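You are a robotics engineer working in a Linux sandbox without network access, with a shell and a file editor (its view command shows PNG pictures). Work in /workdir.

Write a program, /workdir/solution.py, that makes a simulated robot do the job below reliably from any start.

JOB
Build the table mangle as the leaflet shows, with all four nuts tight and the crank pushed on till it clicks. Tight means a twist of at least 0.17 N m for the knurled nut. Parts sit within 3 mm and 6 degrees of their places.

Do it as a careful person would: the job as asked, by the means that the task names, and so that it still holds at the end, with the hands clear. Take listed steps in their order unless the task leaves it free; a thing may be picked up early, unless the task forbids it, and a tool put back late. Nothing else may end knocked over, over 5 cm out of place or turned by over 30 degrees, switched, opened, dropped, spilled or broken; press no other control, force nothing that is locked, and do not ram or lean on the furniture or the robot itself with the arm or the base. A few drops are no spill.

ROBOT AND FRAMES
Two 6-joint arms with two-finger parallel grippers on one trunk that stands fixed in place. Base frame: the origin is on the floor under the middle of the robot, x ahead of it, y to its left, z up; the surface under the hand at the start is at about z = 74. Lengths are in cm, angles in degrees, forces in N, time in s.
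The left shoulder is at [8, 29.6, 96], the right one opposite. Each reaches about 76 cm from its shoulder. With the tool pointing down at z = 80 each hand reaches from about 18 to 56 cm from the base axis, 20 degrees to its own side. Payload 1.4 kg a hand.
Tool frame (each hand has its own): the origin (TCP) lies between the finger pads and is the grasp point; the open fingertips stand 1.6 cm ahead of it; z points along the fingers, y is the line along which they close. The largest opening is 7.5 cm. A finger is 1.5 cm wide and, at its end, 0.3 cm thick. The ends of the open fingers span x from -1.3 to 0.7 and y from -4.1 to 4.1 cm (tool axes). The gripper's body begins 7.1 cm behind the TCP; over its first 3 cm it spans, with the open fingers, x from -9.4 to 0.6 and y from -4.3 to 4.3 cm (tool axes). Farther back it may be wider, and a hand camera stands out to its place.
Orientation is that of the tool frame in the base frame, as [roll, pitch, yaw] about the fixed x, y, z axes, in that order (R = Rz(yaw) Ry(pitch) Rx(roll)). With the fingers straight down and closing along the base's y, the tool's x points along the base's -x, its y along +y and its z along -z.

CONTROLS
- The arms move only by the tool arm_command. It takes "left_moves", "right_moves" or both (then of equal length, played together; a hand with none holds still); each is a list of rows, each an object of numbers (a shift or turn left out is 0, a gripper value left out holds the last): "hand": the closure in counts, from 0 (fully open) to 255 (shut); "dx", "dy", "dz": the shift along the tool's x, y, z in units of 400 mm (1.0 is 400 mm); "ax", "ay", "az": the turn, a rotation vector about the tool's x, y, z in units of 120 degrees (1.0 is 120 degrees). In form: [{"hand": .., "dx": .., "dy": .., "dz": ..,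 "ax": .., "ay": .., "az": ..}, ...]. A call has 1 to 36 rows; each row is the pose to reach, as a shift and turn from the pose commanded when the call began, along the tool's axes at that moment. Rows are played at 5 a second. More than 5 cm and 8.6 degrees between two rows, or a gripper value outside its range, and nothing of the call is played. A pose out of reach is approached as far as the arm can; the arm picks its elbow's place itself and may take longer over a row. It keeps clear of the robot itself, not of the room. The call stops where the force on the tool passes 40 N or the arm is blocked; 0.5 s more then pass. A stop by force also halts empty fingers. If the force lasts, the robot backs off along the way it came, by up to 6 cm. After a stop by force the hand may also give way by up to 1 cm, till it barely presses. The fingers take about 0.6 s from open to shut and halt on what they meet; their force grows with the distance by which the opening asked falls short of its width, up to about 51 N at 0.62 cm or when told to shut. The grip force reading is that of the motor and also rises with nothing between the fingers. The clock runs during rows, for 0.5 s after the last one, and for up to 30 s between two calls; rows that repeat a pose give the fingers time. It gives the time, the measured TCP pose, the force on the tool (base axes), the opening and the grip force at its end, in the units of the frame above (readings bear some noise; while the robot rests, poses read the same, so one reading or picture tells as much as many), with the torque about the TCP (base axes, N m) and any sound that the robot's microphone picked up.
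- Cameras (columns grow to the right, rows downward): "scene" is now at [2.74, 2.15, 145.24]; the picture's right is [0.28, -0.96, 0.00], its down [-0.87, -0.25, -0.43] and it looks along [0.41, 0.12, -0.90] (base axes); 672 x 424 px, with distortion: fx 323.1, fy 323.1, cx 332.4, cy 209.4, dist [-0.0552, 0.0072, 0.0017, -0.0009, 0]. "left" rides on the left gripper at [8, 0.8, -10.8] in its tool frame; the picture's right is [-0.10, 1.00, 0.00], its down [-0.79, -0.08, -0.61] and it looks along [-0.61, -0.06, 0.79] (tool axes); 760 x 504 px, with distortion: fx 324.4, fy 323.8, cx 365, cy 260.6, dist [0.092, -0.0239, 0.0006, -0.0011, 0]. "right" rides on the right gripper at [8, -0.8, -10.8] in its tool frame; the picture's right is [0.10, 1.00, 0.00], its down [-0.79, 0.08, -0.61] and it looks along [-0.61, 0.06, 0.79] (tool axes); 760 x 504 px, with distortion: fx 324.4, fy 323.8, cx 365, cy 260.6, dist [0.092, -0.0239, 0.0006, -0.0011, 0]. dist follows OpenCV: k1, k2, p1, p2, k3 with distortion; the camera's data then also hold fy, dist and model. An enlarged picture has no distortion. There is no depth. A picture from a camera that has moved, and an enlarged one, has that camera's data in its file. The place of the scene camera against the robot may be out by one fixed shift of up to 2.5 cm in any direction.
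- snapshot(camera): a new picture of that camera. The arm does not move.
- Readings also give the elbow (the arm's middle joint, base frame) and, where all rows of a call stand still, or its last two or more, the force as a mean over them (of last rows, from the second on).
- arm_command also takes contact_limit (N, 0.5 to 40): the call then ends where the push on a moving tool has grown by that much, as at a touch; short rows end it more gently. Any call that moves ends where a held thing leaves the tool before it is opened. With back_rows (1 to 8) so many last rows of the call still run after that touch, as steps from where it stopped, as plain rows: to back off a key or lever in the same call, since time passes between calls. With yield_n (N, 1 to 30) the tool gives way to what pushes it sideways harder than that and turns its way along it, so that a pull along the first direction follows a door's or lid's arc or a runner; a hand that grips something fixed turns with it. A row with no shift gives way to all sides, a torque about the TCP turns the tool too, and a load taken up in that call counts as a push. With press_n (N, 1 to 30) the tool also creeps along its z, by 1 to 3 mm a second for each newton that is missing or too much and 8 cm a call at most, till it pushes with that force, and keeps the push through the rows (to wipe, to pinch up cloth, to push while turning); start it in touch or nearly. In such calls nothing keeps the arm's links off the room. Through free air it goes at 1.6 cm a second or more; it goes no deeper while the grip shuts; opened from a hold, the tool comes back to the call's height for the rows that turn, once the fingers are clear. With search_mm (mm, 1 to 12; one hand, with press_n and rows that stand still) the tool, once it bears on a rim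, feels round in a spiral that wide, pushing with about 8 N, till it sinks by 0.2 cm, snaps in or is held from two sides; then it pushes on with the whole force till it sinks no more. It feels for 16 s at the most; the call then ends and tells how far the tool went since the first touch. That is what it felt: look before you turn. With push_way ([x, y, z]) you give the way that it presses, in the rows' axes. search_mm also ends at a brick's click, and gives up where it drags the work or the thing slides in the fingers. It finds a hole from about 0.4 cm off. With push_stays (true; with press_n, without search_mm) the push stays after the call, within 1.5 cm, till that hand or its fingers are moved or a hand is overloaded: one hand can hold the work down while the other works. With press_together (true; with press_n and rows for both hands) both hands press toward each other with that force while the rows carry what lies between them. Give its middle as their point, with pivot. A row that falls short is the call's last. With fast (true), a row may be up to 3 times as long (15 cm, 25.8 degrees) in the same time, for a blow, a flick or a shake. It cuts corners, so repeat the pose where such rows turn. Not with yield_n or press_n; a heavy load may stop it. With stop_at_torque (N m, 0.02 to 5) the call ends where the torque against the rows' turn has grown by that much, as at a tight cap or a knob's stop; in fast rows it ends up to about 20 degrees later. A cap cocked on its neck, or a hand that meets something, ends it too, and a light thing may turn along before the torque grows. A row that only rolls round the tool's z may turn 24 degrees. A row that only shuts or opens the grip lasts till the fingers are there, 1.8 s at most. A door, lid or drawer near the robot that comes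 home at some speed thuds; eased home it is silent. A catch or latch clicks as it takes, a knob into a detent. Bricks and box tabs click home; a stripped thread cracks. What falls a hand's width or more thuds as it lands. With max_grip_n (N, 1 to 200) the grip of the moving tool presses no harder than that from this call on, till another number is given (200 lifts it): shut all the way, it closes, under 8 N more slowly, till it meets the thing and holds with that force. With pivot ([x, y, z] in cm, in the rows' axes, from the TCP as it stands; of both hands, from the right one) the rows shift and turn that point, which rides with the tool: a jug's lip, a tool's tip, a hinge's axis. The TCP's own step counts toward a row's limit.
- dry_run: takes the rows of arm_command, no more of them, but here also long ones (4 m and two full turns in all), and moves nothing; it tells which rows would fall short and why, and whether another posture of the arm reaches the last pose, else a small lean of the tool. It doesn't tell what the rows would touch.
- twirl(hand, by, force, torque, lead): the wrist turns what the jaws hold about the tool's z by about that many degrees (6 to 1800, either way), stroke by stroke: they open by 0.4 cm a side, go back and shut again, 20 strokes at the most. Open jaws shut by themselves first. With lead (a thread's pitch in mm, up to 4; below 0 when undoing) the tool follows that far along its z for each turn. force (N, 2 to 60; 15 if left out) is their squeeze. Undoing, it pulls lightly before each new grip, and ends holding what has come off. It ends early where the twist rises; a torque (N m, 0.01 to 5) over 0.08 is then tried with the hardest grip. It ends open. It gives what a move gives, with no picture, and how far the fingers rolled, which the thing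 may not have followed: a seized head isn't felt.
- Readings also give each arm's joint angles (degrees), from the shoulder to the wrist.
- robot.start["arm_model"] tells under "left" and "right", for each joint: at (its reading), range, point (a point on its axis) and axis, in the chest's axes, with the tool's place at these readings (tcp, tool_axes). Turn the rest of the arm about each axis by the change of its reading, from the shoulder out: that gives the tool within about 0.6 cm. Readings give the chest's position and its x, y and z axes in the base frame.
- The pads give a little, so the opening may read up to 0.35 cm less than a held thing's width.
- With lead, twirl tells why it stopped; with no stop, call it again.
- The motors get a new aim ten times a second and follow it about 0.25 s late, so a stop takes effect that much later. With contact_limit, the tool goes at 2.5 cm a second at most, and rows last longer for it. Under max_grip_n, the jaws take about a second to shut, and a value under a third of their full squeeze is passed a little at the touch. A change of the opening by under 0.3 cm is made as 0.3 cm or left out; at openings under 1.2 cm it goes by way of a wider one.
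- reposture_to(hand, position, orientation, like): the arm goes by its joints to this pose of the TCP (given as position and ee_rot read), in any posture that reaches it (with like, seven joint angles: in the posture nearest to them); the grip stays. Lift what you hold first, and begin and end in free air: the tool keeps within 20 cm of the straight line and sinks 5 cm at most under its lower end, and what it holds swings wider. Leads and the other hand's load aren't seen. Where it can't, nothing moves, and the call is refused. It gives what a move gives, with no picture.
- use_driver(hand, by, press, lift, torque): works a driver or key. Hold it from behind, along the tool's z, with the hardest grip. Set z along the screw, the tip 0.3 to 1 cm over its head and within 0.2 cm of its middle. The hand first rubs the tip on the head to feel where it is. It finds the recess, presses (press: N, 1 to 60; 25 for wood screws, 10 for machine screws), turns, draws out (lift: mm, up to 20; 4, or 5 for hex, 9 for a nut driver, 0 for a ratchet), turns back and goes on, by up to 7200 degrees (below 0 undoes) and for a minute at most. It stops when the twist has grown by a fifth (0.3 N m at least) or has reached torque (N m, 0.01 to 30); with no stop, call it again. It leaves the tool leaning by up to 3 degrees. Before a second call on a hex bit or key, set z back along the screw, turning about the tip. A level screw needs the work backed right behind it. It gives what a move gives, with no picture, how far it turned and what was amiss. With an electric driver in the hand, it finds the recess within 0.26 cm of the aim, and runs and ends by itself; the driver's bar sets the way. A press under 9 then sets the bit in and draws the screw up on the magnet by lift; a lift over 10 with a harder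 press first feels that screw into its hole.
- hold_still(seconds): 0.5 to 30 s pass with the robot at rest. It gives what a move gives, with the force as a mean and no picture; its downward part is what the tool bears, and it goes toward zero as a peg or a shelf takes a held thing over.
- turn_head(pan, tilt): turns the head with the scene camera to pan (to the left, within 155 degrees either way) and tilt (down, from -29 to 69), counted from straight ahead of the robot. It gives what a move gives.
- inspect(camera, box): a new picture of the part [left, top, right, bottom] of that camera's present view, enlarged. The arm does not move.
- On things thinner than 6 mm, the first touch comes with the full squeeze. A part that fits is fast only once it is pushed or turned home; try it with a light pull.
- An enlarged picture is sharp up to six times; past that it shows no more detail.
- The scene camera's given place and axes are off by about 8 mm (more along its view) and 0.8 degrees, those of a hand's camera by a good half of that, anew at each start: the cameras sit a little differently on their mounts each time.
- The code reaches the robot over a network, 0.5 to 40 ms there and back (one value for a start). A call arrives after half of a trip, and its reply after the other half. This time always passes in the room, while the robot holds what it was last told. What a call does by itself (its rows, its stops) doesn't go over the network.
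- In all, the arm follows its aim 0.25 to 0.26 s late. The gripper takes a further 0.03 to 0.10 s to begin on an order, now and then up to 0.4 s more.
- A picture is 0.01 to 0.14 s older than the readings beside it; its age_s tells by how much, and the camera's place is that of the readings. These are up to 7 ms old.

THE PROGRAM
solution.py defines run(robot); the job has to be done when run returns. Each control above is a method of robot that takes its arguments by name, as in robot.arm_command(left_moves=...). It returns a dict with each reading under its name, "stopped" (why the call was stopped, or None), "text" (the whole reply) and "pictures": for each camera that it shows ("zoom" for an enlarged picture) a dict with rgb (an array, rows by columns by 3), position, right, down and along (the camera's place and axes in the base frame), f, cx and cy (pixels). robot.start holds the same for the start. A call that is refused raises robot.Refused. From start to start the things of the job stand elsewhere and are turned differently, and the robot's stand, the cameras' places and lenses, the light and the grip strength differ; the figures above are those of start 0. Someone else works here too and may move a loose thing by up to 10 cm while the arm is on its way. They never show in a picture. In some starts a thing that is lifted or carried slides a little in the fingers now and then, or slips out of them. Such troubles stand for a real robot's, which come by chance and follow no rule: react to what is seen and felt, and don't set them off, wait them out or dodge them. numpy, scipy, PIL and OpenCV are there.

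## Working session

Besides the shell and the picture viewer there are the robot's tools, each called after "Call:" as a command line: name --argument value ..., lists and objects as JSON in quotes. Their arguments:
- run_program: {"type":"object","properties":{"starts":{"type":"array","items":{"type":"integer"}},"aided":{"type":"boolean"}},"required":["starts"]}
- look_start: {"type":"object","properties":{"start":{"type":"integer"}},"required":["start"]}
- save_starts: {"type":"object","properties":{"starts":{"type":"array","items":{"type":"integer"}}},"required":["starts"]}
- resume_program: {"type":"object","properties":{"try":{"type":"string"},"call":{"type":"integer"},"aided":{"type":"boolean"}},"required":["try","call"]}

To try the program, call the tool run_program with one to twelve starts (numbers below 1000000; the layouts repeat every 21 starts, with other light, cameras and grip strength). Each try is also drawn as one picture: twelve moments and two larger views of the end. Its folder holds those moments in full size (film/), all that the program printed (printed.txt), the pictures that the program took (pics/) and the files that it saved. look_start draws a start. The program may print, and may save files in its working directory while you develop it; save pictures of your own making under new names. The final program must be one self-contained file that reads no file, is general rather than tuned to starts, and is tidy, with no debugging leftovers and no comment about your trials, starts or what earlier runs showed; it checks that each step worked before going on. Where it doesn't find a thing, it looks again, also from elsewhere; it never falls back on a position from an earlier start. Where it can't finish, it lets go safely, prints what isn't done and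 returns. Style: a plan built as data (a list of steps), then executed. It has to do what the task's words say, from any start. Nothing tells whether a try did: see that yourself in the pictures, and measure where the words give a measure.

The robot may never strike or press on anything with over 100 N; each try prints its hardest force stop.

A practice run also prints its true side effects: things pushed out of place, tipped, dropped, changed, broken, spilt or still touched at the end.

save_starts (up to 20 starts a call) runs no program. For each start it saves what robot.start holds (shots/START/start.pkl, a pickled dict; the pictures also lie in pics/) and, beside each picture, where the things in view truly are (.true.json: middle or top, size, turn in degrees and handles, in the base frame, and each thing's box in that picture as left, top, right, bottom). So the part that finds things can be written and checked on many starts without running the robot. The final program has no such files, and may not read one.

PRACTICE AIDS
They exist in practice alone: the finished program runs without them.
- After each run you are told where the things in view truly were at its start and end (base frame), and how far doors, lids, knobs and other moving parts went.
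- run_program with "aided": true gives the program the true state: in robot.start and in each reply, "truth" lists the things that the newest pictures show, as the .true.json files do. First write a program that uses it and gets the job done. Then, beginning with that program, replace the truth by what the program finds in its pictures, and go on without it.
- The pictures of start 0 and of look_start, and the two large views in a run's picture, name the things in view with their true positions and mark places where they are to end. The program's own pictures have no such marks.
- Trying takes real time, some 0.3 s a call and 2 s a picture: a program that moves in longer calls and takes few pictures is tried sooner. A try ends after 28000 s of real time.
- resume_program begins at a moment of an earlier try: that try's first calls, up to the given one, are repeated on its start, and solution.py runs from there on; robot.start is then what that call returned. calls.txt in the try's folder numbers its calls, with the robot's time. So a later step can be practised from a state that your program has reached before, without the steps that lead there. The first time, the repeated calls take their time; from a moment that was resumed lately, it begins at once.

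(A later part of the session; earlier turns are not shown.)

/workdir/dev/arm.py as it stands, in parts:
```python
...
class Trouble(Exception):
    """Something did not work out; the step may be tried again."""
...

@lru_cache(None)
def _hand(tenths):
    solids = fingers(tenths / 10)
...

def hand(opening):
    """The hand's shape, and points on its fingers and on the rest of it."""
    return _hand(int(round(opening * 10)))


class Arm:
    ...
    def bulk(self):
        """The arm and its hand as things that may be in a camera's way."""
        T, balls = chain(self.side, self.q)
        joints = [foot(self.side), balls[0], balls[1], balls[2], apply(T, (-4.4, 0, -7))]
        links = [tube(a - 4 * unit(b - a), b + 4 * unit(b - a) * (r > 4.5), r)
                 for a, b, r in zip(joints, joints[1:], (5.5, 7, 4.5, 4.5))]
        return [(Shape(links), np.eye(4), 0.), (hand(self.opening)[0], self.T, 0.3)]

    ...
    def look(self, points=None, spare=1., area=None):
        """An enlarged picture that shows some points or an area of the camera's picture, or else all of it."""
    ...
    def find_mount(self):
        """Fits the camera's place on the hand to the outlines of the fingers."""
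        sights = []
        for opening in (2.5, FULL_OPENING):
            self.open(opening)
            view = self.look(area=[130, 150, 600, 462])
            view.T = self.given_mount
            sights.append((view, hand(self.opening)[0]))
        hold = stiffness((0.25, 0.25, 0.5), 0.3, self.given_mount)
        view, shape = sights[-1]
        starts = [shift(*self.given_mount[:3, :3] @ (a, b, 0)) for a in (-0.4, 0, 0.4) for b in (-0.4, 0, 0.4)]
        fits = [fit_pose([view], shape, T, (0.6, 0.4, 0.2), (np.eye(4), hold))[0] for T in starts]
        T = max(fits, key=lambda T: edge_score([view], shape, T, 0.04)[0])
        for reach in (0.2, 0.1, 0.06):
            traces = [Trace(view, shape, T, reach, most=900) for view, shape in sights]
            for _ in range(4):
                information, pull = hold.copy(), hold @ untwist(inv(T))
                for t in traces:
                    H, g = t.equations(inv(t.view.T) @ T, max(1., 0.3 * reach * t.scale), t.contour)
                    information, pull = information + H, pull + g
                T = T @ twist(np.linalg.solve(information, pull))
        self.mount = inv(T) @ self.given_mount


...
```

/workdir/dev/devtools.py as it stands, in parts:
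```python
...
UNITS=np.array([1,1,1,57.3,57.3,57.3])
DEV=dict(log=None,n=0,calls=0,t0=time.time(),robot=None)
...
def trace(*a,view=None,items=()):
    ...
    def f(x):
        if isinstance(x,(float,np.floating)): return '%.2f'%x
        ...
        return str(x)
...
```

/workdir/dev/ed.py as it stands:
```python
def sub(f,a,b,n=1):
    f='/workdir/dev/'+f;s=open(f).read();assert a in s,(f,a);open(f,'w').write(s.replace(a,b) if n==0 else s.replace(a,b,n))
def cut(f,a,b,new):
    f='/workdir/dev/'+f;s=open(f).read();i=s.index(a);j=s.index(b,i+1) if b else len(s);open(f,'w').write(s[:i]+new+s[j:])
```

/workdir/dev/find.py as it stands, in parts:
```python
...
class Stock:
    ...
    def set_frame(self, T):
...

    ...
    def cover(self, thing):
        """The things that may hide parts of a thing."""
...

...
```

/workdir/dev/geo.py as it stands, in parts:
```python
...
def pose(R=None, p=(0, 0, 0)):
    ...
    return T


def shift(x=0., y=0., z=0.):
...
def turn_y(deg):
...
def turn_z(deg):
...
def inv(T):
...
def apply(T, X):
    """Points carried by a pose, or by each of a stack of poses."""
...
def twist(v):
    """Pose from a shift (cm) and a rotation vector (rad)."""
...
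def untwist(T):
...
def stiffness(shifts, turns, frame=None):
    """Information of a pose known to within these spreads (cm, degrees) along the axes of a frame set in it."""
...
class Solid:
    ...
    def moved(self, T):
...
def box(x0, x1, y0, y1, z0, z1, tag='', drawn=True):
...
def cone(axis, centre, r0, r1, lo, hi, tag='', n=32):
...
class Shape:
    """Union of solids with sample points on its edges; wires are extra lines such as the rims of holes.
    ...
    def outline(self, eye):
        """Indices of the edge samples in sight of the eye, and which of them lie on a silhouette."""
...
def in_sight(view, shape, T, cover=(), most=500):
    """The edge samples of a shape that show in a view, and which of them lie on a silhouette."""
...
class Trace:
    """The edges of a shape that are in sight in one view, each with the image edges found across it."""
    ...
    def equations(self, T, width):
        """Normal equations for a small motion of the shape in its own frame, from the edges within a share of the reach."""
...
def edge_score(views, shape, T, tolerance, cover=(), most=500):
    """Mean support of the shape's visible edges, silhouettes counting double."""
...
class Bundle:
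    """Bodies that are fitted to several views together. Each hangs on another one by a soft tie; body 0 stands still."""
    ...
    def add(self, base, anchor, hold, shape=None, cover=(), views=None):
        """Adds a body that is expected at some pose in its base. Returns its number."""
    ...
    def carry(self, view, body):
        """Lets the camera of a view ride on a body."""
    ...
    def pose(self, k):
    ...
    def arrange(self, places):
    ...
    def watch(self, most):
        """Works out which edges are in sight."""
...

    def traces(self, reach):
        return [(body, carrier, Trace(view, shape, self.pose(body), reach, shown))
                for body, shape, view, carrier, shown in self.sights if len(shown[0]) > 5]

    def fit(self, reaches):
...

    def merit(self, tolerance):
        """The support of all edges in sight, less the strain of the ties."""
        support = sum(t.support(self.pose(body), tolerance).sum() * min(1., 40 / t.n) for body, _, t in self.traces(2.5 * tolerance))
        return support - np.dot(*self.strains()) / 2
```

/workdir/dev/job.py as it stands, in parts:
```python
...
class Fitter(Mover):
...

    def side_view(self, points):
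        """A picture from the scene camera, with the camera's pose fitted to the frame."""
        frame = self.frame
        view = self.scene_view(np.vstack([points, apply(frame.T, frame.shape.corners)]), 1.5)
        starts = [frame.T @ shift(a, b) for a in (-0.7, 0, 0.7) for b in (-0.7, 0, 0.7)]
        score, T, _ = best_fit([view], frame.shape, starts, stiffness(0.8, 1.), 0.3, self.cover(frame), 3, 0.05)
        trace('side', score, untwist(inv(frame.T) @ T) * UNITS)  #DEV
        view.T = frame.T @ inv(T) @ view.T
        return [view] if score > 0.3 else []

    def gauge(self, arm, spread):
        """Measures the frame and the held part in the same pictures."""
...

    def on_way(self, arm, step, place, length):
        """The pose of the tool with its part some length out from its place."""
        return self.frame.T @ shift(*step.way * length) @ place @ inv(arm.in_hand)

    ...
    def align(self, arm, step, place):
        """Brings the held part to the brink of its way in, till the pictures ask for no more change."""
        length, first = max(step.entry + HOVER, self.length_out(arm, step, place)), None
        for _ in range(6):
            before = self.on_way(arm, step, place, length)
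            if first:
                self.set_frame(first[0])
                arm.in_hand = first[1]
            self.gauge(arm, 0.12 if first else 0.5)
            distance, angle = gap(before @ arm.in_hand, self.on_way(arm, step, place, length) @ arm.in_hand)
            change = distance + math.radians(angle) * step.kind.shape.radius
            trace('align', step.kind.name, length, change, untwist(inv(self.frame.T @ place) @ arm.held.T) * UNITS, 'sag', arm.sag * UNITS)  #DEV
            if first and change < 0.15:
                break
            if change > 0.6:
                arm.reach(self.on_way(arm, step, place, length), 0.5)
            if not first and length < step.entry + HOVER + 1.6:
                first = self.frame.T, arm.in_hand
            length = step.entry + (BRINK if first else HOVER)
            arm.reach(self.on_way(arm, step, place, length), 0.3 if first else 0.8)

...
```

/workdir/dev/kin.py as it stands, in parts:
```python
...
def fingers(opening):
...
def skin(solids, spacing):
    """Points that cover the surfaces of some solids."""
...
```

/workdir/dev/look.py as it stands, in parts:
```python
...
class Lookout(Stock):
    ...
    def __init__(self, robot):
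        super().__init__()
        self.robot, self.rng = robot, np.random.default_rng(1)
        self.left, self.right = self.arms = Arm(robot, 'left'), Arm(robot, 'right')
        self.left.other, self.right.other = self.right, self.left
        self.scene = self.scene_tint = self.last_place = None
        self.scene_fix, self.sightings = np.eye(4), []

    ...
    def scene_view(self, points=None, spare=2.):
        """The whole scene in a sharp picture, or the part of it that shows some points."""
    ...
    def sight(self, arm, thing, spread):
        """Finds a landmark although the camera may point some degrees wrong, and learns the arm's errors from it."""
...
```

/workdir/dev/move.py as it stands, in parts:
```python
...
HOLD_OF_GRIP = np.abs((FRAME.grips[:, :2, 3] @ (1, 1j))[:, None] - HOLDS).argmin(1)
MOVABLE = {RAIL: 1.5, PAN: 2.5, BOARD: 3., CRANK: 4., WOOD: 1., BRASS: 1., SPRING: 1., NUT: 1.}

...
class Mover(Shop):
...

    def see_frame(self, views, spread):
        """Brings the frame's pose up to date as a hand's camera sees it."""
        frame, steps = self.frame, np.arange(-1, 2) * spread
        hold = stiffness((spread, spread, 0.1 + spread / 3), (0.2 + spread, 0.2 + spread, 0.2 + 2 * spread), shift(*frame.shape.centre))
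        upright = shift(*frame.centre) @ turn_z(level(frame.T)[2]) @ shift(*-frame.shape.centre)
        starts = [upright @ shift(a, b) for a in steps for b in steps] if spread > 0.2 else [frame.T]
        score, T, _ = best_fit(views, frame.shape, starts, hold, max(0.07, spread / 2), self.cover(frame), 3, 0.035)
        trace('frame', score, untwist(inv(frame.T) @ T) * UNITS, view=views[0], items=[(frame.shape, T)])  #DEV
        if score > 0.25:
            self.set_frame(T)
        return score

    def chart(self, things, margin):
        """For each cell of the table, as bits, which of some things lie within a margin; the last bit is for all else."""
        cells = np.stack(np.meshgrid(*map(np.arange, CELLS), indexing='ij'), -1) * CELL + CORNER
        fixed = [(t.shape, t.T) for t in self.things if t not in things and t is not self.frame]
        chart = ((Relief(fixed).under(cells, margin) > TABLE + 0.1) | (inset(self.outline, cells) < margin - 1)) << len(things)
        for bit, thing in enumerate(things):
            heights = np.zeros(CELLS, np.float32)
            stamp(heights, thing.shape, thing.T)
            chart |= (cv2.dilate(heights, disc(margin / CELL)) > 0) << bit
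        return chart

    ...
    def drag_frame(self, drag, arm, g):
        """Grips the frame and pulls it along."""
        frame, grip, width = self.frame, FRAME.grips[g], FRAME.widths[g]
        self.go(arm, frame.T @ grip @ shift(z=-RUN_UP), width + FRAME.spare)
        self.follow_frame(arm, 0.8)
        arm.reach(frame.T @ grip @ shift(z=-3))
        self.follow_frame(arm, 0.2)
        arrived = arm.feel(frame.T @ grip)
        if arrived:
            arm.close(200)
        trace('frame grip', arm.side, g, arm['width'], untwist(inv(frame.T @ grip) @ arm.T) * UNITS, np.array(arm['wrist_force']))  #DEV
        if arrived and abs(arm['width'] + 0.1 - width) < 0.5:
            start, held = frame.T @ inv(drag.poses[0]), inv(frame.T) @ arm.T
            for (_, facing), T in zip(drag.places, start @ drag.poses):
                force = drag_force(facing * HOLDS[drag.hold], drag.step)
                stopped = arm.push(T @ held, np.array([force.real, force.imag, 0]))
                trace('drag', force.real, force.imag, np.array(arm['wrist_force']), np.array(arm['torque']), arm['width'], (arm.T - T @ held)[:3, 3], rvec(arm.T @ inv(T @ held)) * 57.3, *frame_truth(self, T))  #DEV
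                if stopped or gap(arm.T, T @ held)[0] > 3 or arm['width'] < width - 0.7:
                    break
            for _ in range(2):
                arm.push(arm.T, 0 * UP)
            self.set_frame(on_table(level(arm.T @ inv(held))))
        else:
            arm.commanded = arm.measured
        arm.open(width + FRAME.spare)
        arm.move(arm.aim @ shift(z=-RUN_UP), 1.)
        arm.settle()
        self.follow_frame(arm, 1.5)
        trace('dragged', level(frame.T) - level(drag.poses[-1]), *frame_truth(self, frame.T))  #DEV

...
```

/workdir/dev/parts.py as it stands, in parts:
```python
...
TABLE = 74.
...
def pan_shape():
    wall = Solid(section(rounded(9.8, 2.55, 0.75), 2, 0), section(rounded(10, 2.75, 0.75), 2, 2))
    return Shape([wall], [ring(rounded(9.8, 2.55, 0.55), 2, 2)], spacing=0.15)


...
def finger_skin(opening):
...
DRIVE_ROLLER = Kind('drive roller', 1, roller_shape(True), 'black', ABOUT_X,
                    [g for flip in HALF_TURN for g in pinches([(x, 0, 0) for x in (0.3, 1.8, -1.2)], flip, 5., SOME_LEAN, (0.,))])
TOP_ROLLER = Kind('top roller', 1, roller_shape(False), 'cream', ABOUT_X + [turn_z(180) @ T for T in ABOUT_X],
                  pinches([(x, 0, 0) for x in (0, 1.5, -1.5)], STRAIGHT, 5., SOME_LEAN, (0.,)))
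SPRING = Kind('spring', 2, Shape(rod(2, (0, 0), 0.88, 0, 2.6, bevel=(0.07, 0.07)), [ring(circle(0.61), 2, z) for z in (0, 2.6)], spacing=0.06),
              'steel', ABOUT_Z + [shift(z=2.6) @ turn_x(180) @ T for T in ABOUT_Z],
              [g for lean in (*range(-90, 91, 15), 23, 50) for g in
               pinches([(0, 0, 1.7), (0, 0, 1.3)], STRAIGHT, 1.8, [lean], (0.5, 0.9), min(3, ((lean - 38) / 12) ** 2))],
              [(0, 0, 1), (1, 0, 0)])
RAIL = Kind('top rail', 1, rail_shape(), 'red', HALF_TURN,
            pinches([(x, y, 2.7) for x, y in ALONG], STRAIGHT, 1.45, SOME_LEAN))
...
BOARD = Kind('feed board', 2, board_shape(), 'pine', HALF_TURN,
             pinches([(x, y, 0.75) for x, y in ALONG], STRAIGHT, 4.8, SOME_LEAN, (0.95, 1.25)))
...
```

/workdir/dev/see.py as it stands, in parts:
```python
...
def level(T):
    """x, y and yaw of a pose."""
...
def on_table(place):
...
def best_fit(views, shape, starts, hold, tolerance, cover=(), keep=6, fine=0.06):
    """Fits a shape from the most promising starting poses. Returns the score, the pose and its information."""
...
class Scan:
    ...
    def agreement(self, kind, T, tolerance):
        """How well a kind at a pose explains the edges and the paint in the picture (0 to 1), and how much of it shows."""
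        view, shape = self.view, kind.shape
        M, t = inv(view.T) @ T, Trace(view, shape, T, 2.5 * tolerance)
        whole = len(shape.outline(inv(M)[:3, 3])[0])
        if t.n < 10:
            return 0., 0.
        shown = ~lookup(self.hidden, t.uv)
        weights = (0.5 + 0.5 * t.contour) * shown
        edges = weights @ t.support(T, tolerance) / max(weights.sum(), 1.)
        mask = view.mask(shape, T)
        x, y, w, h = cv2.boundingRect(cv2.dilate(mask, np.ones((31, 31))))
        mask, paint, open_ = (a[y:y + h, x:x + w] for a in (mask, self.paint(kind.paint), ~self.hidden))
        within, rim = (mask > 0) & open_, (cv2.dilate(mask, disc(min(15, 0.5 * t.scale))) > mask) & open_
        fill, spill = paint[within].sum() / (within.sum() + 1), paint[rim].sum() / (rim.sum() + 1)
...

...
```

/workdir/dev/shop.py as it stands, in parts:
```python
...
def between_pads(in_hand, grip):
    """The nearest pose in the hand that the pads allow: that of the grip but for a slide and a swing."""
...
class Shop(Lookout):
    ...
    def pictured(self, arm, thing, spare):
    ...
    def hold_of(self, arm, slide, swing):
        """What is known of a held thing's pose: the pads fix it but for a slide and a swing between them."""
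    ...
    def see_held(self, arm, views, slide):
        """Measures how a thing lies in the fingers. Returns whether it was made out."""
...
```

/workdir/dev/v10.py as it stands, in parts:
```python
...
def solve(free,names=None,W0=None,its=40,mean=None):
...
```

```bash
cd /workdir/dev; cat kin.py space.py; cat devtools.py | head -130; cat e11.py h1.py build.py
```

```text
from geo import *

# ---------------------------------------------------------------- the arms

SIDES = {'left': 1, 'right': -1}
RANGES = np.array([[-148, 173], [-88, 118], [2, 175], [-88, 88], [2, 178], [-118, 118]], float)
UPPER_ARM, FOREARM, WRIST = 26.4, math.hypot(24.5, 6), 7.4
TOOL_DOWN = pose(np.diag([-1., 1, -1]))
FULL_OPENING, TIP = 7.5, 1.55
# Cross sections of a finger: z, back edge x, inner and outer y counted from the pad.
FINGER = [(1.47, -0.1, 0, 0.2), (1.45, -0.39, 0, 0.25), (0.6, -1.19, 0, 0.39), (-0.4, -2.04, 0, 0.58),
          (-1.4, -2.87, 0, 0.81), (-2.2, -3.66, 0.1, 1.12), (-3.1, -4.5, 0.15, 1.52), (-4.2, -5.91, 0.25, 1.98),
          (-5.1, -8.2, 0.29, 2.34)]
FINGER_FRONT = 0.64


def foot(side):
    """Where the arm's first axis stands, at the shoulder's height."""
    return np.array([6., 30 * SIDES[side], 96])


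def tool(yaw=0., lean=0., roll=0., at=(0, 0, 0)):
    """Tool pose: fingers down, leaned forward about the closing line, rolled sideways, then yawed."""
    return shift(*at) @ turn_z(yaw) @ turn_y(-lean) @ turn_x(roll) @ TOOL_DOWN


def spin(axis, angle):
    R = np.zeros(np.shape(angle) + (3, 3))
    i, j = (axis + 1) % 3, (axis + 2) % 3
    R[..., axis, axis] = 1
    R[..., i, i] = R[..., j, j] = np.cos(angle)
    R[..., j, i] = np.sin(angle)
    R[..., i, j] = -R[..., j, i]
    return R


def chain(side, q):
    """Tool poses for joint angles in degrees (any leading shape), and centres of balls that wrap the arm."""
    s, a = SIDES[side], np.radians(q)
    base = spin(2, -s * a[..., 0])
    upper = base @ spin(1, a[..., 1])
    fore = upper @ spin(1, a[..., 2])
    wrist = fore @ spin(1, a[..., 3])
    R = wrist @ spin(0, -s * a[..., 4]) @ spin(1, a[..., 5]) @ np.array([[1., 0, 0], [0, 0, -s], [0, s, 0]])
    elbow = foot(side) + 2 * base[..., 0] + UPPER_ARM * upper[..., 2]
    fourth = elbow + fore @ np.array([-6, 0, 24.5])
    fifth = fourth + WRIST * wrist[..., 2]
    T = np.zeros(R.shape[:-2] + (4, 4))
    T[..., :3, :3], T[..., :3, 3], T[..., 3, 3] = R, fifth + R @ np.array([4.4, 0, 16.63]), 1
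    balls = [elbow, fourth, fifth, fifth - 3.5 * wrist[..., 0], fifth - 7 * wrist[..., 0]]
    balls += [elbow + fore @ np.array([-6, 0, k]) for k in (6., 12., 18.)] + [elbow - 9 * upper[..., 2]]
    return T, np.stack(balls, -2)


def solve_joints(side, T):
    """Joint angles for tool poses (any leading shape), and the room left to the nearest limit in degrees."""
    s = SIDES[side]
    x, z = T[..., :3, 0], T[..., :3, 2]
    wrist = T[..., :3, 3] - 16.63 * z - 4.4 * x - foot(side)
    azimuth = np.arctan2(wrist[..., 1], wrist[..., 0])
    out = np.stack([np.cos(azimuth), np.sin(azimuth), 0 * azimuth], -1)
    across = np.stack([-np.sin(azimuth), np.cos(azimuth), 0 * azimuth], -1)
    pitch = np.arctan2((z * out).sum(-1), z[..., 2])
    r = np.hypot(wrist[..., 0], wrist[..., 1]) - 2 - WRIST * np.sin(pitch)
    h = wrist[..., 2] - WRIST * np.cos(pitch)
    span = np.hypot(r, h)
    bend = np.arccos(np.clip((span ** 2 - UPPER_ARM ** 2 - FOREARM ** 2) / (2 * UPPER_ARM * FOREARM), -1, 1))
    q2 = np.arctan2(r, h) - np.arctan2(FOREARM * np.sin(bend), UPPER_ARM + FOREARM * np.cos(bend))
    q3 = bend + math.atan2(6, 24.5)
    x0 = out * np.cos(pitch)[..., None] - np.sin(pitch)[..., None] * (0, 0, 1)
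    q6 = -s * np.arctan2((np.cross(x0, x) * z).sum(-1), (x0 * x).sum(-1))
    q5 = np.arccos(np.clip(-s * (z * across).sum(-1), -1, 1))
    q = wrap(np.degrees(np.stack([-s * azimuth, q2, q3, pitch - q2 - q3, q5, q6], -1)))
    room = np.minimum(q - RANGES[:, 0], RANGES[:, 1] - q).min(-1)
    return q, np.minimum(room, 8 * (UPPER_ARM + FOREARM - span))


def fingers(opening):
    solids = []
    for s in (1, -1):
        cuts = [section(rectangle(back, FINGER_FRONT, s * (opening / 2 + inner), s * (opening / 2 + outer)), 2, z)
                for z, back, inner, outer in FINGER]
        solids += [Solid(a, b, 'finger') for a, b in zip(cuts, cuts[1:])]
        solids.append(box(-9.4, 0.64, s * (opening / 2 + 0.3), s * (opening / 2 + 2.5), -6.6, -5.1, 'finger', False))
    solids.append(box(-9.4, 0.64, -4.3, 4.3, -8.6, -6.4, drawn=False))
    return solids


def skin(solids, spacing):
    """Points that cover the surfaces of some solids."""
    points = []
    for solid in solids:
        a, b = np.split(solid.corners, 2)
        size = [np.linalg.norm(d, axis=-1).max() for d in (b - a, np.roll(solid.corners, 1, 0)[1:len(a)] - a[1:],
                                                           np.diff(b, axis=0))]
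        for t in np.linspace(0, 1, math.ceil(size[0] / spacing) + 1):
            rim = a + t * (b - a)
            inward = np.linalg.norm(rim - rim.mean(0), axis=1).max()
            for k in np.linspace(1, 0, math.ceil(inward / spacing) + 1) if t in (0, 1) else [1]:
                loop = rim.mean(0) + k * (rim - rim.mean(0))
                u = np.linspace(0, 1, math.ceil(2 * k * max(size[1:]) / spacing) + 1)[:, None, None]
                points.append((loop + u * (np.roll(loop, 1, 0) - loop)).reshape(-1, 3))
    points = np.vstack(points)
    cells = np.round(points / spacing).astype(int)
    outermost = np.argsort(-np.linalg.norm(points - points.mean(0), axis=1))
    return points[outermost[np.unique(cells[outermost], axis=0, return_index=True)[1]]]
from parts import *

# ---------------------------------------------------------------- free space

CELL, CORNER, CELLS = 0.2, np.array([-40., -90.]), (720, 1040)
ROBOT_BODY = Shape([box(-4, 16, -42, 42, 79, 85)] + [cone(2, foot(side)[:2], 4.5, 4.5, 85, 99) for side in SIDES])
ROBOT_NECK = Shape([cone(2, (0, 0), 5, 5, 85, 152)])


def cell_of(X):
    ij = np.round((X[..., :2] - CORNER) / CELL).astype(int)
    return np.clip(ij[..., 0], 0, CELLS[0] - 1), np.clip(ij[..., 1], 0, CELLS[1] - 1)


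def stamp(heights, shape, T):
    """Raises a height map to the top of a shape."""
    for solid in shape.solids:
        corners = apply(T, solid.corners)
        (i0, i1), (j0, j1) = cell_of(np.array([corners.min(0) - CELL, corners.max(0) + CELL]))
        x, y = np.ogrid[i0:i1 + 1, j0:j1 + 1]
        top, bottom = np.inf, -np.inf
        for a, b, c, d in solid.planes @ inv(T):
            z = (CELL / 2 * math.hypot(a, b) - d - a * (x * CELL + CORNER[0]) - b * (y * CELL + CORNER[1]))
            if c >= 0:
                top = np.minimum(top, z / max(c, 1e-6))
            else:
                bottom = np.maximum(bottom, z / min(c, -1e-6))
        top = np.where(top >= bottom, np.minimum(top, corners[:, 2].max()), 0)
        heights[i0:i1 + 1, j0:j1 + 1] = np.maximum(heights[i0:i1 + 1, j0:j1 + 1], top)


def disc(radius):
    n = int(radius + 0.5)
    return (np.hypot(*np.ogrid[-n:n + 1, -n:n + 1]) <= radius + 0.3).astype(np.uint8)


class Relief:
    """Height map of the table, the robot's trunk and some shapes."""

    def __init__(self, items):
        self.heights = np.full(CELLS, TABLE, np.float32)
        for shape, T in items + [(ROBOT_BODY, np.eye(4)), (ROBOT_NECK, np.eye(4))]:
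            stamp(self.heights, shape, T)
        self._swollen = {}

    def under(self, X, radius):
        """The greatest height within a radius of each point."""
        pool = 1 if radius < 1.5 else 4
        if radius not in self._swollen:
            heights = self.heights.reshape(CELLS[0] // pool, pool, -1, pool).max((1, 3))
            self._swollen[radius] = cv2.dilate(heights, disc(radius / CELL / pool))
        i, j = cell_of(X)
        return self._swollen[radius][i // pool, j // pool]

    def clear(self, X, radius, above=None):
        """Whether balls about the points (last but one axis) all stay above the relief."""
        return (X[..., 2] - (radius if above is None else above) > self.under(X, radius)).all(-1)


def line_of(a, b, pace):
    """Steps from a to b, both included, none longer than pace in any coordinate."""
    return np.linspace(a, b, max(1, math.ceil(np.max(np.abs(b - a) / pace))) + 1)


def find_route(a, b, free, pace, spread, rng, tries=500):
    """Corners of a short route from a to b along which free holds, or None."""
    def open_between(p, q):
        steps = line_of(p, q, pace)[1:-1]
        return not len(steps) or (free(steps[::3]).all() and free(steps).all())

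    def length(route):
        return np.linalg.norm(np.diff(route, axis=0) / pace, axis=1).sum()

    if open_between(a, b):
        return [a, b]
    trees = [([a], [0]), ([b], [0])]
    for n in range(tries):
        centres = a + rng.uniform(-0.1, 1.1, (24, 1)) * (b - a)
        samples = centres + rng.normal(size=centres.shape) * spread * (0.3 + min(1.5, n / 60))
        samples = samples[free(samples)]
        if not len(samples):
            continue
        joined = []
        for nodes, parents in trees:
            nearest = np.argsort(np.linalg.norm((np.array(nodes) - samples[0]) / pace, axis=1))[:2]
            parent = next((k for k in nearest if open_between(nodes[k], samples[0])), None)
            if parent is not None:
                nodes.append(samples[0])
                parents.append(parent)
                branch, k = [samples[0]], parent
                while k:
                    branch, k = branch + [nodes[k]], parents[k]
                joined.append(branch + [nodes[0]])
        if len(joined) == 2:
            route = joined[0][::-1] + joined[1][1:]
            break
    else:
        return None
    for _ in range(40):
        if len(route) == 2:
            break
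        k = rng.integers(1, len(route) - 1)
        middle = route[k] + rng.uniform(0.1, 0.6) * (route[k - 1] + rng.uniform() * (route[k + 1] - route[k - 1]) - route[k])
        for shorter in (route[:k] + route[k + 1:], route[:k] + [middle] + route[k + 1:]):
            changed = shorter[k - 1:k + 1 + len(shorter) - len(route) + 1]
            if length(shorter) < length(route) and all(map(open_between, changed, changed[1:])):
                route = shorter
                break
    return route
from job import *
import pickle,time,os,traceback,io,json
np.set_printoptions(precision=2,suppress=True,linewidth=200)
UNITS=np.array([1,1,1,57.3,57.3,57.3])
DEV=dict(log=None,n=0,calls=0,t0=time.time(),robot=None)
def overlay(view,items):
    img=view.rgb.copy()
    for sh,T in items:
        t=Trace(view,sh,T,.1,in_sight(view,sh,T,(),700))
        for u,c in zip(t.uv,t.contour): cv2.circle(img,tuple(int(a) for a in np.round(u*16)),10,(0,255,0) if c else (0,255,255),-1,cv2.LINE_AA,4)
    return img
def trace(*a,view=None,items=()):
    if DEV['log'] is None: DEV['log']=open('log.txt','w');os.makedirs('dbg',exist_ok=True)
    def f(x):
        if isinstance(x,(float,np.floating)): return '%.2f'%x
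        if isinstance(x,tuple): return '('+' '.join(map(f,x))+')'
        if isinstance(x,np.ndarray) and x.ndim==1: return '['+' '.join('%.2f'%v for v in x)+']'
        return str(x)
    s='c%d %s'%(DEV['calls'],' '.join(map(f,a)))
    if view is not None:
        DEV['n']+=1;s+=' #%d'%DEV['n'];cv2.imwrite('dbg/%03d.jpg'%DEV['n'],overlay(view,items)[...,::-1],[1,85])
        pickle.dump(dict(call=getattr(view,'call',None),T=view.T,f=view.f,c=view.c,tool=getattr(view,'tool',None),width=getattr(view,'width',None),items=[T for _,T in items],text=s),open('dbg/%03d.pkl'%DEV['n'],'wb'))
    print(s,file=DEV['log'],flush=True)
class Counted:
    def __init__(s,r): s._r=r;s.start=r.start;s.Refused=r.Refused;s.truth={}
    def __getattr__(s,name):
        f=getattr(s._r,name)
        def g(**k):
            r=f(**k);DEV['calls']+=1;s.last=r
            if r.get('truth'): s.truth=r['truth']
            if r.get('stopped') or name in('twirl',) or any(w in r.get('text','') for w in('sound','click','thud','crack','heard','short','reach','clear','itself')): trace('REPLY',name,{a:b for a,b in k.items() if 'moves' not in a},' | '.join(l for l in r['text'].split('\n') if not l.startswith(('left_','right_','chest','head','truth','left joints','right joints')))[:600])
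            return r
        return g
_look=Arm.look
def _look2(self,*a,**k):
    v=_look(self,*a,**k);v.call=DEV['calls'];v.width=self.opening;return v
Arm.look=_look2
NAMES={'mangle frame':FRAME,'coil spring':SPRING,'wide peg board':PEG_BOARD,**{k.name:k for k in PARTS}}
def from_truth(t):
    k=NAMES[t['name']];c=np.array(t['centre'])
    R=turn_z(t['yaw']-90) if 'roller' in k.name else turn_z(t['yaw'])
    return Thing(k,shift(*c)@R@shift(*-k.shape.centre))
class _P(pickle.Pickler):
    def persistent_id(s,o):
        if isinstance(o,Kind): return ('kind',o.name)
        if isinstance(o,Counted): return ('robot',0)
        if isinstance(o,Shape):
            for k in PARTS+FIXTURES:
                if k.shape is o: return ('shape',k.name)
        if isinstance(o,type) and o.__module__==Shop.__module__: return ('class',o.__name__)
        if isinstance(o,dict) and 'pictures' in o and 'text' in o: return ('reply',0)
def save_state(shop,tag):
    shop.left.take_reply(shop.robot.hold_still(seconds=0.5))
    with open('state_%s.pkl'%tag,'wb') as f:
        _P(f).dump((DEV['calls'],shop))
    trace('STATE',tag,'t=%.0f'%shop.left.reply['t'],'real=%.0f'%(time.time()-DEV['t0']))
def load_state(path,robot):
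    class U(pickle.Unpickler):
        def persistent_load(s,p):
            K={k.name:k for k in PARTS+FIXTURES}
            return {'kind':lambda:K[p[1]],'shape':lambda:K[p[1]].shape,'robot':lambda:robot,'class':lambda:globals()[p[1]],'reply':lambda:robot.start}[p[0]]()
    DEV['calls'],shop=U(open('/workdir/runs/'+path,'rb')).load();shop.__class__=Fitter;DEV['shop']=shop
    for a in shop.arms: a.shunned=getattr(a,'shunned',[]);a.clicks=0;a.measured=reading_pose(robot.start,a.side) if a.side+'_position' in robot.start else a.measured
    if len(shop.left.errors)!=len(ERROR_MEAN):
        for a in shop.arms: a.errors=ERROR_MEAN*ERROR_SIGNS[a.side]
        shop.carry(fit_errors(shop.arms,shop.sightings))
    return shop
def upright(shop):
    for t in shop.of_kind(WOOD):
        if t.T[2,2]<-.5: t.T=t.T@TURNED_OVER
REC=[]
_play=Arm.play
def _play2(self,commands,*a,**k):
    r=_play(self,commands,*a,**k)
    REC.append((DEV['calls'],self.side,np.array(commands[-1]),self.measured,np.array(self['wrist_force']),np.array(self['torque']),self['width'],r))
    return r
Arm.play=_play2
def guarded(f):
    def run(robot):
        robot=Counted(robot)
        try: f(robot)
        except Exception: trace(traceback.format_exc())
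        pickle.dump(REC,open('rec.pkl','wb'));trace('END real=%.0f'%(time.time()-DEV['t0']))
    return run
def dbg_view(run,n):
    import glob
    d=glob.glob('/workdir/runs/%03d_*'%run)[0];m=pickle.load(open(d+'/dbg/%03d.pkl'%n,'rb'))
    js=[(f,json.load(open(f))) for f in sorted(glob.glob(d+'/pics/*_zoom.json'))]
    ref=cv2.imread(d+'/dbg/%03d.jpg'%n).astype(float)
    c=[(np.abs(cv2.imread(f[:-4]+'png')-ref).mean(),f,j) for f,j in js if abs(j['f']-m['f'])<.6 and abs(j['cx']-m['c'][0])<.6 and abs(j['cy']-m['c'][1])<.6]
    _,f,j=min(c,key=lambda x:x[0]);v=View(dict(j,rgb=cv2.imread(f[:-4]+'png')[...,::-1]),m['T'])
    v.tool,v.items,v.width,v.file=m['tool'],m['items'],m['width'],f
    if v.tool is not None: v.cover=[(hand(v.width)[0],v.tool,.12)]
    return v
def truth(robot,*names,fresh=True):
    t=robot.snapshot(camera='scene')['truth'] if fresh else robot.truth;F=[x for x in t if x['name']=='mangle frame'][0];c=np.array(F['centre'])-(0,0,10.7)
    yaw=F['yaw'] if 'shop' not in DEV or abs(wrap(F['yaw']-level(DEV['shop'].frame.T)[2]))<90 else F['yaw']+180
    for x in t:
        if any(n in x['name'] for n in names):
            p=apply(turn_z(-yaw),np.array(x['centre'])-c)
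            if abs(p[1])<11 and abs(p[0])<26: trace('  TRUE',x['name'],p,wrap(x['yaw']-yaw),'tilt',x.get('tilt'),np.array(x.get('foot_top_z',[74,74]))-74)
def frame_truth(shop,T):
    if not shop.robot.truth: return []
    F=[x for x in shop.robot.snapshot(camera='scene')['truth'] if x['name']=='mangle frame'][0];c=apply(T,FRAME.shape.centre)
    return ['TRUE',np.array(F['centre'])-c,(F['yaw']-level(T)[2]+90)%180-90,'tilt',F.get('tilt')]
_gauge=Fitter.gauge
def _gauge2(self,arm,spread):
    _gauge(self,arm,spread);t=self.robot.truth;th=arm.held
    F=[x for x in t if x['name']=='mangle frame'] if t else []
    c=[x for x in t if NAMES.get(x['name']) is th.kind] if F else []
    if c:
        F=F[0];yaw=F['yaw']+180*(abs(wrap(F['yaw']-level(self.frame.T)[2]))>90);mine=apply(inv(self.frame.T),th.centre)
        e=min([mine-apply(turn_z(-yaw),np.array(x['centre'])-F['centre']+(0,0,10.7)) for x in c],key=np.linalg.norm);trace('  ERR',th.kind.name,e,'tilt',np.degrees(np.arccos(abs(th.T[2,2]))),[x.get('tilt') for x in c])
Fitter.gauge=_gauge2
def do_steps(shop,robot,steps,tries=4):
    for i in steps:
        trace('STEP',i,PLAN[i].action,PLAN[i].kind.name)
        try: shop.persist(getattr(shop,PLAN[i].action),PLAN[i],tries=tries)
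        except Exception as e:
            trace('FAILED',i,traceback.format_exc() if not isinstance(e,Trouble) else e)
            try: shop.recover()
            except Exception: trace(traceback.format_exc())
            if i<6: raise
        if robot.truth and i: truth(robot,PLAN[i].kind.name,*['drive']*(i>20))
        save_state(shop,str(i))
from devtools import *
@guarded
def run(robot):
    shop=Fitter(robot);DEV['shop']=shop
    shop.prepare();save_state(shop,'map')
    do_steps(shop,robot,[0,1,2,3,4,5,6,7,8,9,10,11,12,19,21,22],6)
from devtools import *
import glob,sys
def dv(run,n):
    d='/workdir/runs/'+run;m=pickle.load(open(d+'/dbg/%03d.pkl'%n,'rb'))
    js=[(f,json.load(open(f))) for f in sorted(glob.glob(d+'/pics/*_zoom.json'))]
    ref=cv2.imread(d+'/dbg/%03d.jpg'%n).astype(float)
    c=[(np.abs(cv2.imread(f[:-4]+'png')-ref).mean(),f,j) for f,j in js if abs(j['f']-m['f'])<.6 and abs(j['cx']-m['c'][0])<.6 and abs(j['cy']-m['c'][1])<.6]
    _,f,j=min(c,key=lambda x:x[0]);v=View(dict(j,rgb=cv2.imread(f[:-4]+'png')[...,::-1]),m['T'])
    v.tool,v.items,v.width,v.file=m['tool'],m['items'],m['width'],f
    if v.tool is not None: v.cover=[(hand(v.width)[0],v.tool,.12)]
    return v
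if __name__=='__main__':
  out=[]
  for run,n in [('037_start33',170),('037_start30',56),('037_start37',28),('037_start33',172),('037_start33',190),('037_start30',52)]:
    v=dv(run,n);tool_=next(t for t in (pickle.load(open('/workdir/runs/%s/dbg/%03d.pkl'%(run,k),'rb'))['tool'] for k in range(n,0,-1)) if t is not None)
    S=[box(-10, -7.3, -1.5, 1.5, -11.5, -8.6),box(-2, 7, -0.9, 0.9, -12.6, -11.2),box(6.8, 9.2, -1.8, 1.8, -12, -9.6),cone(2, (-4.4, 0), 2.8, 2.8, -14, -8.6, n=12)]
    if len(sys.argv)>1: S=eval(sys.argv[1])
    c=v.project(apply(tool_,(3,0,-11)));k=3
    M=np.array([[k,0,250-k*c[0]],[0,k,250-k*c[1]]]);img=cv2.warpAffine((255*(v.rgb/255.)**.6).astype(np.uint8),M,(500,500),flags=cv2.INTER_CUBIC)
    for s in S:
        uv=(v.project(apply(tool_,s.corners))-c)*k+250
        for e in s.edges: cv2.line(img,tuple(int(a) for a in uv[e[0]]),tuple(int(a) for a in uv[e[1]]),(0,255,0),1,cv2.LINE_AA)
    out.append(img[...,::-1])
  cv2.imwrite('../pics/m.png',np.vstack([np.hstack(out[:3]),np.hstack(out[3:])]))
import re,sys
MODS='geo kin parts space arm see find look shop move job'.split()
def build(tail=None,final=False):
    imports=[];body=[]
    import os
    for m in [m for m in MODS if os.path.exists(f'/workdir/dev/{m}.py')]+([] if final else ['devtools'])+([tail] if tail else []):
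        for l in open(f'/workdir/dev/{m}.py').read().rstrip().split('\n')+['','']:
            if re.match(r'from (%s|devtools) import \*'%'|'.join(MODS),l): continue
            if re.match(r'(import|from) \w',l):
                if l not in imports: imports.append(l)
                continue
            if final and l.rstrip().endswith('#DEV'): continue
            body.append(l)
    imports.sort(key=lambda l:(l.split()[1].split('.')[0] in('cv2','numpy','scipy'),l.startswith('from'),l))
    doc=open('/workdir/dev/doc.txt').read() if final else ''
    s=doc+'\n'.join(imports)+'\n\n'+'\n'.join(body).rstrip()+'\n'
    s=re.sub(r'\n{4,}','\n\n\n',s)
    compile(s,'solution.py','exec');open('/workdir/solution.py','w').write(s);print(len(s.split('\n')),'lines')
if __name__=='__main__': build(None if sys.argv[1]=='final' else sys.argv[1],sys.argv[1]=='final')
```

```bash
cd /workdir/dev; cat > /tmp/e.py <<'EOF'
from ed import *
# ---- arm
cut('arm.py','@lru_cache(None)\ndef _hand','def hand(opening)','''HAND_EXTRAS = Shape([box(-10, -7.3, -1.5, 1.5, -11.5, -8.6), box(-4.4, 8, -0.9, 0.9, -12.6, -11.2),
                     box(-1.25, 1.25, -2.1, 2.1, -1.25, 1.25).moved(shift(8.8, 0, -11.8) @ turn_y(-37.7)),
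                     cone(2, (-4.4, 0), 2.8, 2.8, -14, -8.6, n=12)])


@lru_cache(None)
def _hand(tenths):
    solids = fingers(tenths / 10)
    whole = Shape(solids, spacing=0.12)
    sharp = (whole.points[:, 2] > -5) & (whole.points[:, [0, 2]].max(1) > -3)
    rest = np.vstack([skin(solids[-1:] + HAND_EXTRAS.solids, 1.4), HAND_EXTRAS.solids[2].corners])
    return Shape(solids, layout=tuple(a[sharp] for a in whole.layout), doubt=0.04), finger_skin(tenths / 10), rest


''')
sub('arm.py',"return [(Shape(links), np.eye(4), 0.), (hand(self.opening)[0], self.T, 0.3)]","return [(Shape(links), np.eye(4), 0.), (hand(self.opening)[0], self.T, 0.2), (HAND_EXTRAS, self.T, 0.3)]")
cut('arm.py',"        T = max(fits, key=lambda T: edge_score([view], shape, T, 0.04)[0])","        self.mount = inv(T)",'''        T = max(fits, key=lambda T: edge_score([view], shape, T, 0.04))
        for reach in (0.2, 0.1, 0.06):
            outlines = [(view, shape, *in_sight(view, shape, T, most=900)) for view, shape in sights]
            traces = [Trace(view, shape, T, reach, (index[rim], rim[rim])) for view, shape, index, rim in outlines]
            for _ in range(4):
                information, pull = hold / 30, hold / 30 @ untwist(inv(T))
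                for H, g in (t.equations(T, 0.3) for t in traces):
                    information, pull = information + H, pull + g
                T = T @ twist(np.linalg.solve(information, pull))
''')
sub('see.py',"        M, t = inv(view.T) @ T, Trace(view, shape, T, 2.5 * tolerance)\n        whole = len(shape.outline(inv(M)[:3, 3])[0])","        t, whole = Trace(view, shape, T, 2.5 * tolerance), len(shape.outline(apply(inv(T), self.eye))[0])")
sub('parts.py',"0.55), 2, 2)], spacing=0.15)","0.55), 2, 2)], spacing=0.15, doubt=0.2)")
sub('parts.py',"for z in (0, 2.6)], spacing=0.06),","for z in (0, 2.6)],\n                                 spacing=0.06, doubt=0.25),")
EOF
PYTHONPATH=.:$PYTHONPATH python3 /tmp/e.py; diff ../bak/geo.py geo.py | grep -n -A14 'def equations' | head -50; grep -n "def equations" -A10 ../bak/geo.py; grep -n "def fit_pose" -A22 ../bak/geo.py; ls ../runs/037_start33/pics | head -30; grep -n -i mount ../runs/037_start33/log.txt | head
```

```text
81:<     def equations(self, M, sigma, weights=1.):
82-<         """Normal equations for a small motion of the shape in its own frame."""
83----
84:>     def equations(self, T, width):
85->         """Normal equations for a small motion of the shape in its own frame, from the edges within a share of the reach."""
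86->         M, sigma = inv(self.view.T) @ T, max(1., width * self.reach * self.scale)
87-395c407
88-<         weight, J = weight * weights / sigma ** 2, self.jacobian(M, Y)
89----
90->         weight, J = weight * min(1., 40 / self.n) / (sigma ** 2 + (self.doubt * self.scale) ** 2), self.jacobian(M, Y)
91-398c410
92-<     def support(self, M, sigma):
93----
94->     def support(self, T, tolerance):
95-400,401c412,416
96-<         residual = self.found - self.offsets(M)[0][:, None]
97-<         return (self.strength * np.exp(-0.5 * (residual / sigma) ** 2)).max(1)
98----
391:    def equations(self, M, sigma, weights=1.):
392-        """Normal equations for a small motion of the shape in its own frame."""
393-        offsets, Y = self.offsets(M)
394-        residual, weight = self.match(offsets, sigma)
395-        weight, J = weight * weights / sigma ** 2, self.jacobian(M, Y)
396-        return J.T @ (J * weight[:, None]), J.T @ (weight * residual)
397-
398-    def support(self, M, sigma):
399-        """For each sample, how well an image edge bears it out (0 to 1)."""
400-        residual = self.found - self.offsets(M)[0][:, None]
401-        return (self.strength * np.exp(-0.5 * (residual / sigma) ** 2)).max(1)
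404:def fit_pose(views, shape, T, reaches, prior=None, cover=(), most=500):
405-    """Slides the shape's edges onto the image edges. prior is (pose, 6x6 information in the shape's frame)."""
406-    anchor, hold = prior if prior else (T, stiffness(3, 20))
407-    information = hold
408-    for reach in reaches:
409-        traces = [t for t in (Trace(v, shape, T, reach, cover, most) for v in views) if t.n > 5]
410-        for width in (0.6, 0.45, 0.35, 0.25, 0.2):
411-            information, pull = hold.copy(), hold @ untwist(inv(T) @ anchor)
412-            for t in traces:
413-                H, g = t.equations(inv(t.view.T) @ T, max(1., width * reach * t.scale), min(1., 40 / t.n))
414-                information, pull = information + H, pull + g
415-            T = T @ twist(np.linalg.solve(information, pull))
416-    return T, information
417-
418-
419-def edge_score(views, shape, T, tolerance, cover=(), most=500):
420-    """Mean support of the shape's visible edges, silhouettes counting double, and their number."""
421-    total = count = 0.
422-    for view in views:
423-        t = Trace(view, shape, T, 2.5 * tolerance, cover, most)
424-        if t.n:
425-            w = 0.5 + 0.5 * t.contour
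426-            total += w @ t.support(inv(view.T) @ T, max(1., tolerance * t.scale))
000_left.json
000_left.png
000_right.json
000_right.png
000_scene.json
000_scene.png
008_scene.json
008_scene.png
009_zoom.json
009_zoom.png
010_zoom.json
010_zoom.png
011_zoom.json
011_zoom.png
012_zoom.json
012_zoom.png
013_zoom.json
013_zoom.png
014_zoom.json
014_zoom.png
015_zoom.json
015_zoom.png
016_zoom.json
016_zoom.png
017_zoom.json
017_zoom.png
020_zoom.json
020_zoom.png
022_zoom.json
022_zoom.png
```

```bash
cd /workdir/dev; cat > /tmp/e.py <<'EOF'
from ed import *
sub('arm.py',"information, pull = hold / 30, hold / 30 @ untwist(inv(T))","information, pull = slack, slack @ untwist(inv(T))")
sub('arm.py',"        hold = stiffness((0.25, 0.25, 0.5), 0.3, self.given_mount)\n","        hold = stiffness((0.25, 0.25, 0.5), 0.3, self.given_mount)\n        slack = hold / 30\n")
sub('look.py',"        self.scene_fix, self.sightings = np.eye(4), []","        self.scene_fix, self.frame_in_scene, self.sightings = np.eye(4), None, []")
cut('move.py','    def see_frame(self','    def chart(','''    def side_view(self, *things):
        """Pictures (one or none) of the frame and some things from the scene camera, its pose fitted to the frame."""
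        frame = self.frame
        view = self.scene_view(np.vstack([apply(t.T, t.shape.corners) for t in (frame, *things)]), 1.5)
        known = [] if self.frame_in_scene is None else [self.frame_in_scene]
        for starts in (known, [on_table(level(frame.T)) @ shift(a, b) for a in (-0.7, 0, 0.7) for b in (-0.7, 0, 0.7)]):
            if starts:
                score, T, _ = best_fit([view], frame.shape, starts, stiffness(0.5, 0.6), 0.3 if len(starts) > 1 else 0.1, self.cover(frame), 3, 0.05)
                trace('side', score, untwist(inv(frame.T) @ T) * UNITS)  #DEV
                if score > 0.4:
                    break
        if score < 0.3:
            return []
        self.frame_in_scene, view.T = T, frame.T @ inv(T) @ view.T
        return [view]

    def see_frame(self, views, spread, side=(), arm=None, without=None):
        """Brings the frame's pose up to date as a hand's camera sees it. Returns how well the pictures bear it out.

        The large parts on the frame count as well, and so do the arm's fingers and their load, which a side view shows."""
        frame, bundle, centre = self.frame, Bundle(), shift(*self.frame.shape.centre)
        hold = stiffness((spread, spread, 0.1 + spread / 3), (0.2 + spread, 0.2 + spread, 0.2 + 2 * spread), centre)
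        anchor = shift(*frame.centre[:2], TABLE) @ turn_z(level(frame.T)[2]) if spread > 0.2 else frame.T
        body = bundle.add(0, anchor, hold, frame.shape, self.cover(frame))
        bundle.places[body] = frame.T
        for thing in self.things:
            if thing.place is not None and thing.kind in PLAYS and thing is not without:
                bundle.add(body, thing.place, stiffness(PLAYS[thing.kind], 0.25), thing.shape, self.cover(thing))
        for view in views:
            bundle.carry(view, 0)
        for view in side:
            bundle.carry(view, bundle.add(body, np.eye(4), stiffness(0.15, 0.3, centre)))
        if arm:
            things = [(t.shape, t.T, 0.05) for t in self.things if t.place is not None or t in (frame, arm.held)]
            fingers_body = bundle.add(0, views[0].tool, stiffness(0.08, 0.3), hand(arm.opening)[0], things, side)
            if arm.held:
                slide = 0.06 if arm.held.kind is SPRING else 0.25
                held = bundle.add(fingers_body, between_pads(arm.in_hand, arm.grip), self.hold_of(arm, slide, 20 * slide), arm.held.shape, self.cover(arm.held))
                bundle.places[held] = arm.in_hand
        bundle.watch(160)
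        first, fits = bundle.places, []
        starts = [anchor @ shift(a * spread, b * spread) for a, b in CROSS] if spread > 0.2 else [frame.T]
        for start in starts:
            bundle.arrange(first[:body] + [start] + first[body + 1:])
            bundle.fit(np.geomspace(max(0.2, 1.5 * spread), 0.12, 3))
            fits.append((bundle.merit(0.04), bundle.places))
        bundle.arrange(max(fits, key=lambda f: f[0])[1])
        bundle.watch(500)
        bundle.fit((0.1, 0.07))
        T = bundle.pose(body)
        score = bundle.share(0.04, [sight for sight in bundle.sights if (sight[0] == body or bundle.ties[sight[0]][0] == body) != (sight[2] in side)])
        trace('frame', score, untwist(inv(frame.T) @ T) * UNITS, 'merits', np.array([f[0] for f in fits]), view=views[0], items=[(s[1], bundle.pose(s[0])) for s in bundle.sights if s[2] is views[0]])  #DEV
        for view in side: trace('sided', view=view, items=[(s[1], bundle.pose(s[0])) for s in bundle.sights if s[2] is view])  #DEV
        if score > 0.25:
            self.set_frame(T)
            if arm and arm.held:
                arm.held.T = bundle.pose(held)
                arm.in_hand = inv(views[0].tool) @ arm.held.T
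        return score

''')
sub('move.py',"MOVABLE = {","CROSS = [(0, 0), (1, 0), (-1, 0), (0, 1), (0, -1)]\nPLAYS = {RAIL: (0.06, 0.06, 0.04), BOARD: (0.06, 0.06, 0.04), DRIVE_ROLLER: (0.4, 0.06, 0.06), TOP_ROLLER: (0.4, 0.06, 0.06)}\nMOVABLE = {")
sub('geo.py','''    def traces(self, reach):
        return [(body, carrier, Trace(view, shape, self.pose(body), reach, shown))
                for body, shape, view, carrier, shown in self.sights if len(shown[0]) > 5]
''','''    def traces(self, reach, sights=None):
        return [(body, carrier, Trace(view, shape, self.pose(body), reach, shown))
                for body, shape, view, carrier, shown in (self.sights if sights is None else sights) if len(shown[0]) > 5]
''')
sub('geo.py','''    def merit(self, tolerance):''','''    def share(self, tolerance, sights):
        """The mean support of the edges in some of the sights."""
        support = [t.support(self.pose(body), tolerance) for body, _, t in self.traces(2.5 * tolerance, sights)]
        return np.concatenate(support).mean() if support else 0.

    def merit(self, tolerance):''')
cut('job.py','    def side_view(self','    def on_way(','''    def gauge(self, arm, first):
        """Measures the frame and the held part in the same pictures."""
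        thing = arm.held
        thing.T = arm.T @ arm.in_hand
        views = [self.pictured(arm, thing, 2.5)] + [arm.look()] * thing.kind.small
        if not any(self.see_held(arm, views, slide) for slide in (0.12, 0.5, 1.2)[first:]):
            raise Trouble(f'the {thing.kind.name} is not to be made out in the fingers')
        if self.see_frame(views, 0.4 if first else 0.12, self.side_view(thing), arm) < 0.25:
            raise Trouble('the frame is not where it was')

''')
sub('job.py',"self.gauge(arm, 0.12 if first else 0.5)","self.gauge(arm, not first)")
sub('move.py',"            self.set_frame(on_table(level(arm.T @ inv(held))))\n","            self.set_frame(on_table(level(arm.T @ inv(held))))\n            self.frame_in_scene = None\n")
EOF
PYTHONPATH=.:$PYTHONPATH python3 /tmp/e.py; grep -n "STEP\|TROUBLE\|FAILED" ../runs/037_start37/log.txt | head -60
```

```text
35:c104 STEP 0 set_up frame
63:c147 STEP 1 fit drip pan
74:c162 TROUBLE the drip pan is not to be made out in the fingers
88:c183 TROUBLE the drip pan is not to be made out in the fingers
117:c222 STEP 2 fit wooden bearing
140:c249 STEP 3 fit wooden bearing
175:c295 STEP 4 fit drive roller
208:c329 STEP 5 fit top roller
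243:c364 STEP 6 fit brass bearing
269:c400 STEP 7 fit brass bearing
300:c438 STEP 8 fit spring
303:c442 TROUBLE the spring lies otherwise than it seemed
335:c488 STEP 9 fit spring
340:c493 TROUBLE the spring is no longer where it was
387:c581 STEP 10 fit top rail
416:c611 STEP 11 fit knurled nut
458:c665 STEP 12 tighten knurled nut
461:c668 TROUBLE the nut is not to be made out on its stud
464:c672 TROUBLE the nut is not to be made out on its stud
467:c675 TROUBLE the nut is not to be made out on its stud
470:c679 TROUBLE the nut is not to be made out on its stud
473:c683 TROUBLE the nut is not to be made out on its stud
476:c687 TROUBLE the nut is not to be made out on its stud
477:c687 FAILED 12 the nut is not to be made out on its stud
479:c690 STEP 19 fit feed board
486:c700 TROUBLE the left arm was stopped: stopped in row 4 (left hand): the held thing left the tool; the commanded pose is now the measured one
518:c748 STEP 21 fit crank
525:c761 TROUBLE the frame is not where it was
534:c781 TROUBLE the frame is not where it was
542:c799 TROUBLE the frame is not where it was
550:c817 TROUBLE the frame is not where it was
558:c835 TROUBLE the frame is not where it was
566:c853 TROUBLE the frame is not where it was
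567:c853 FAILED 21 the frame is not where it was
572:c861 STEP 22 click crank
573:c861 FAILED 22 Traceback (most recent call last):
```

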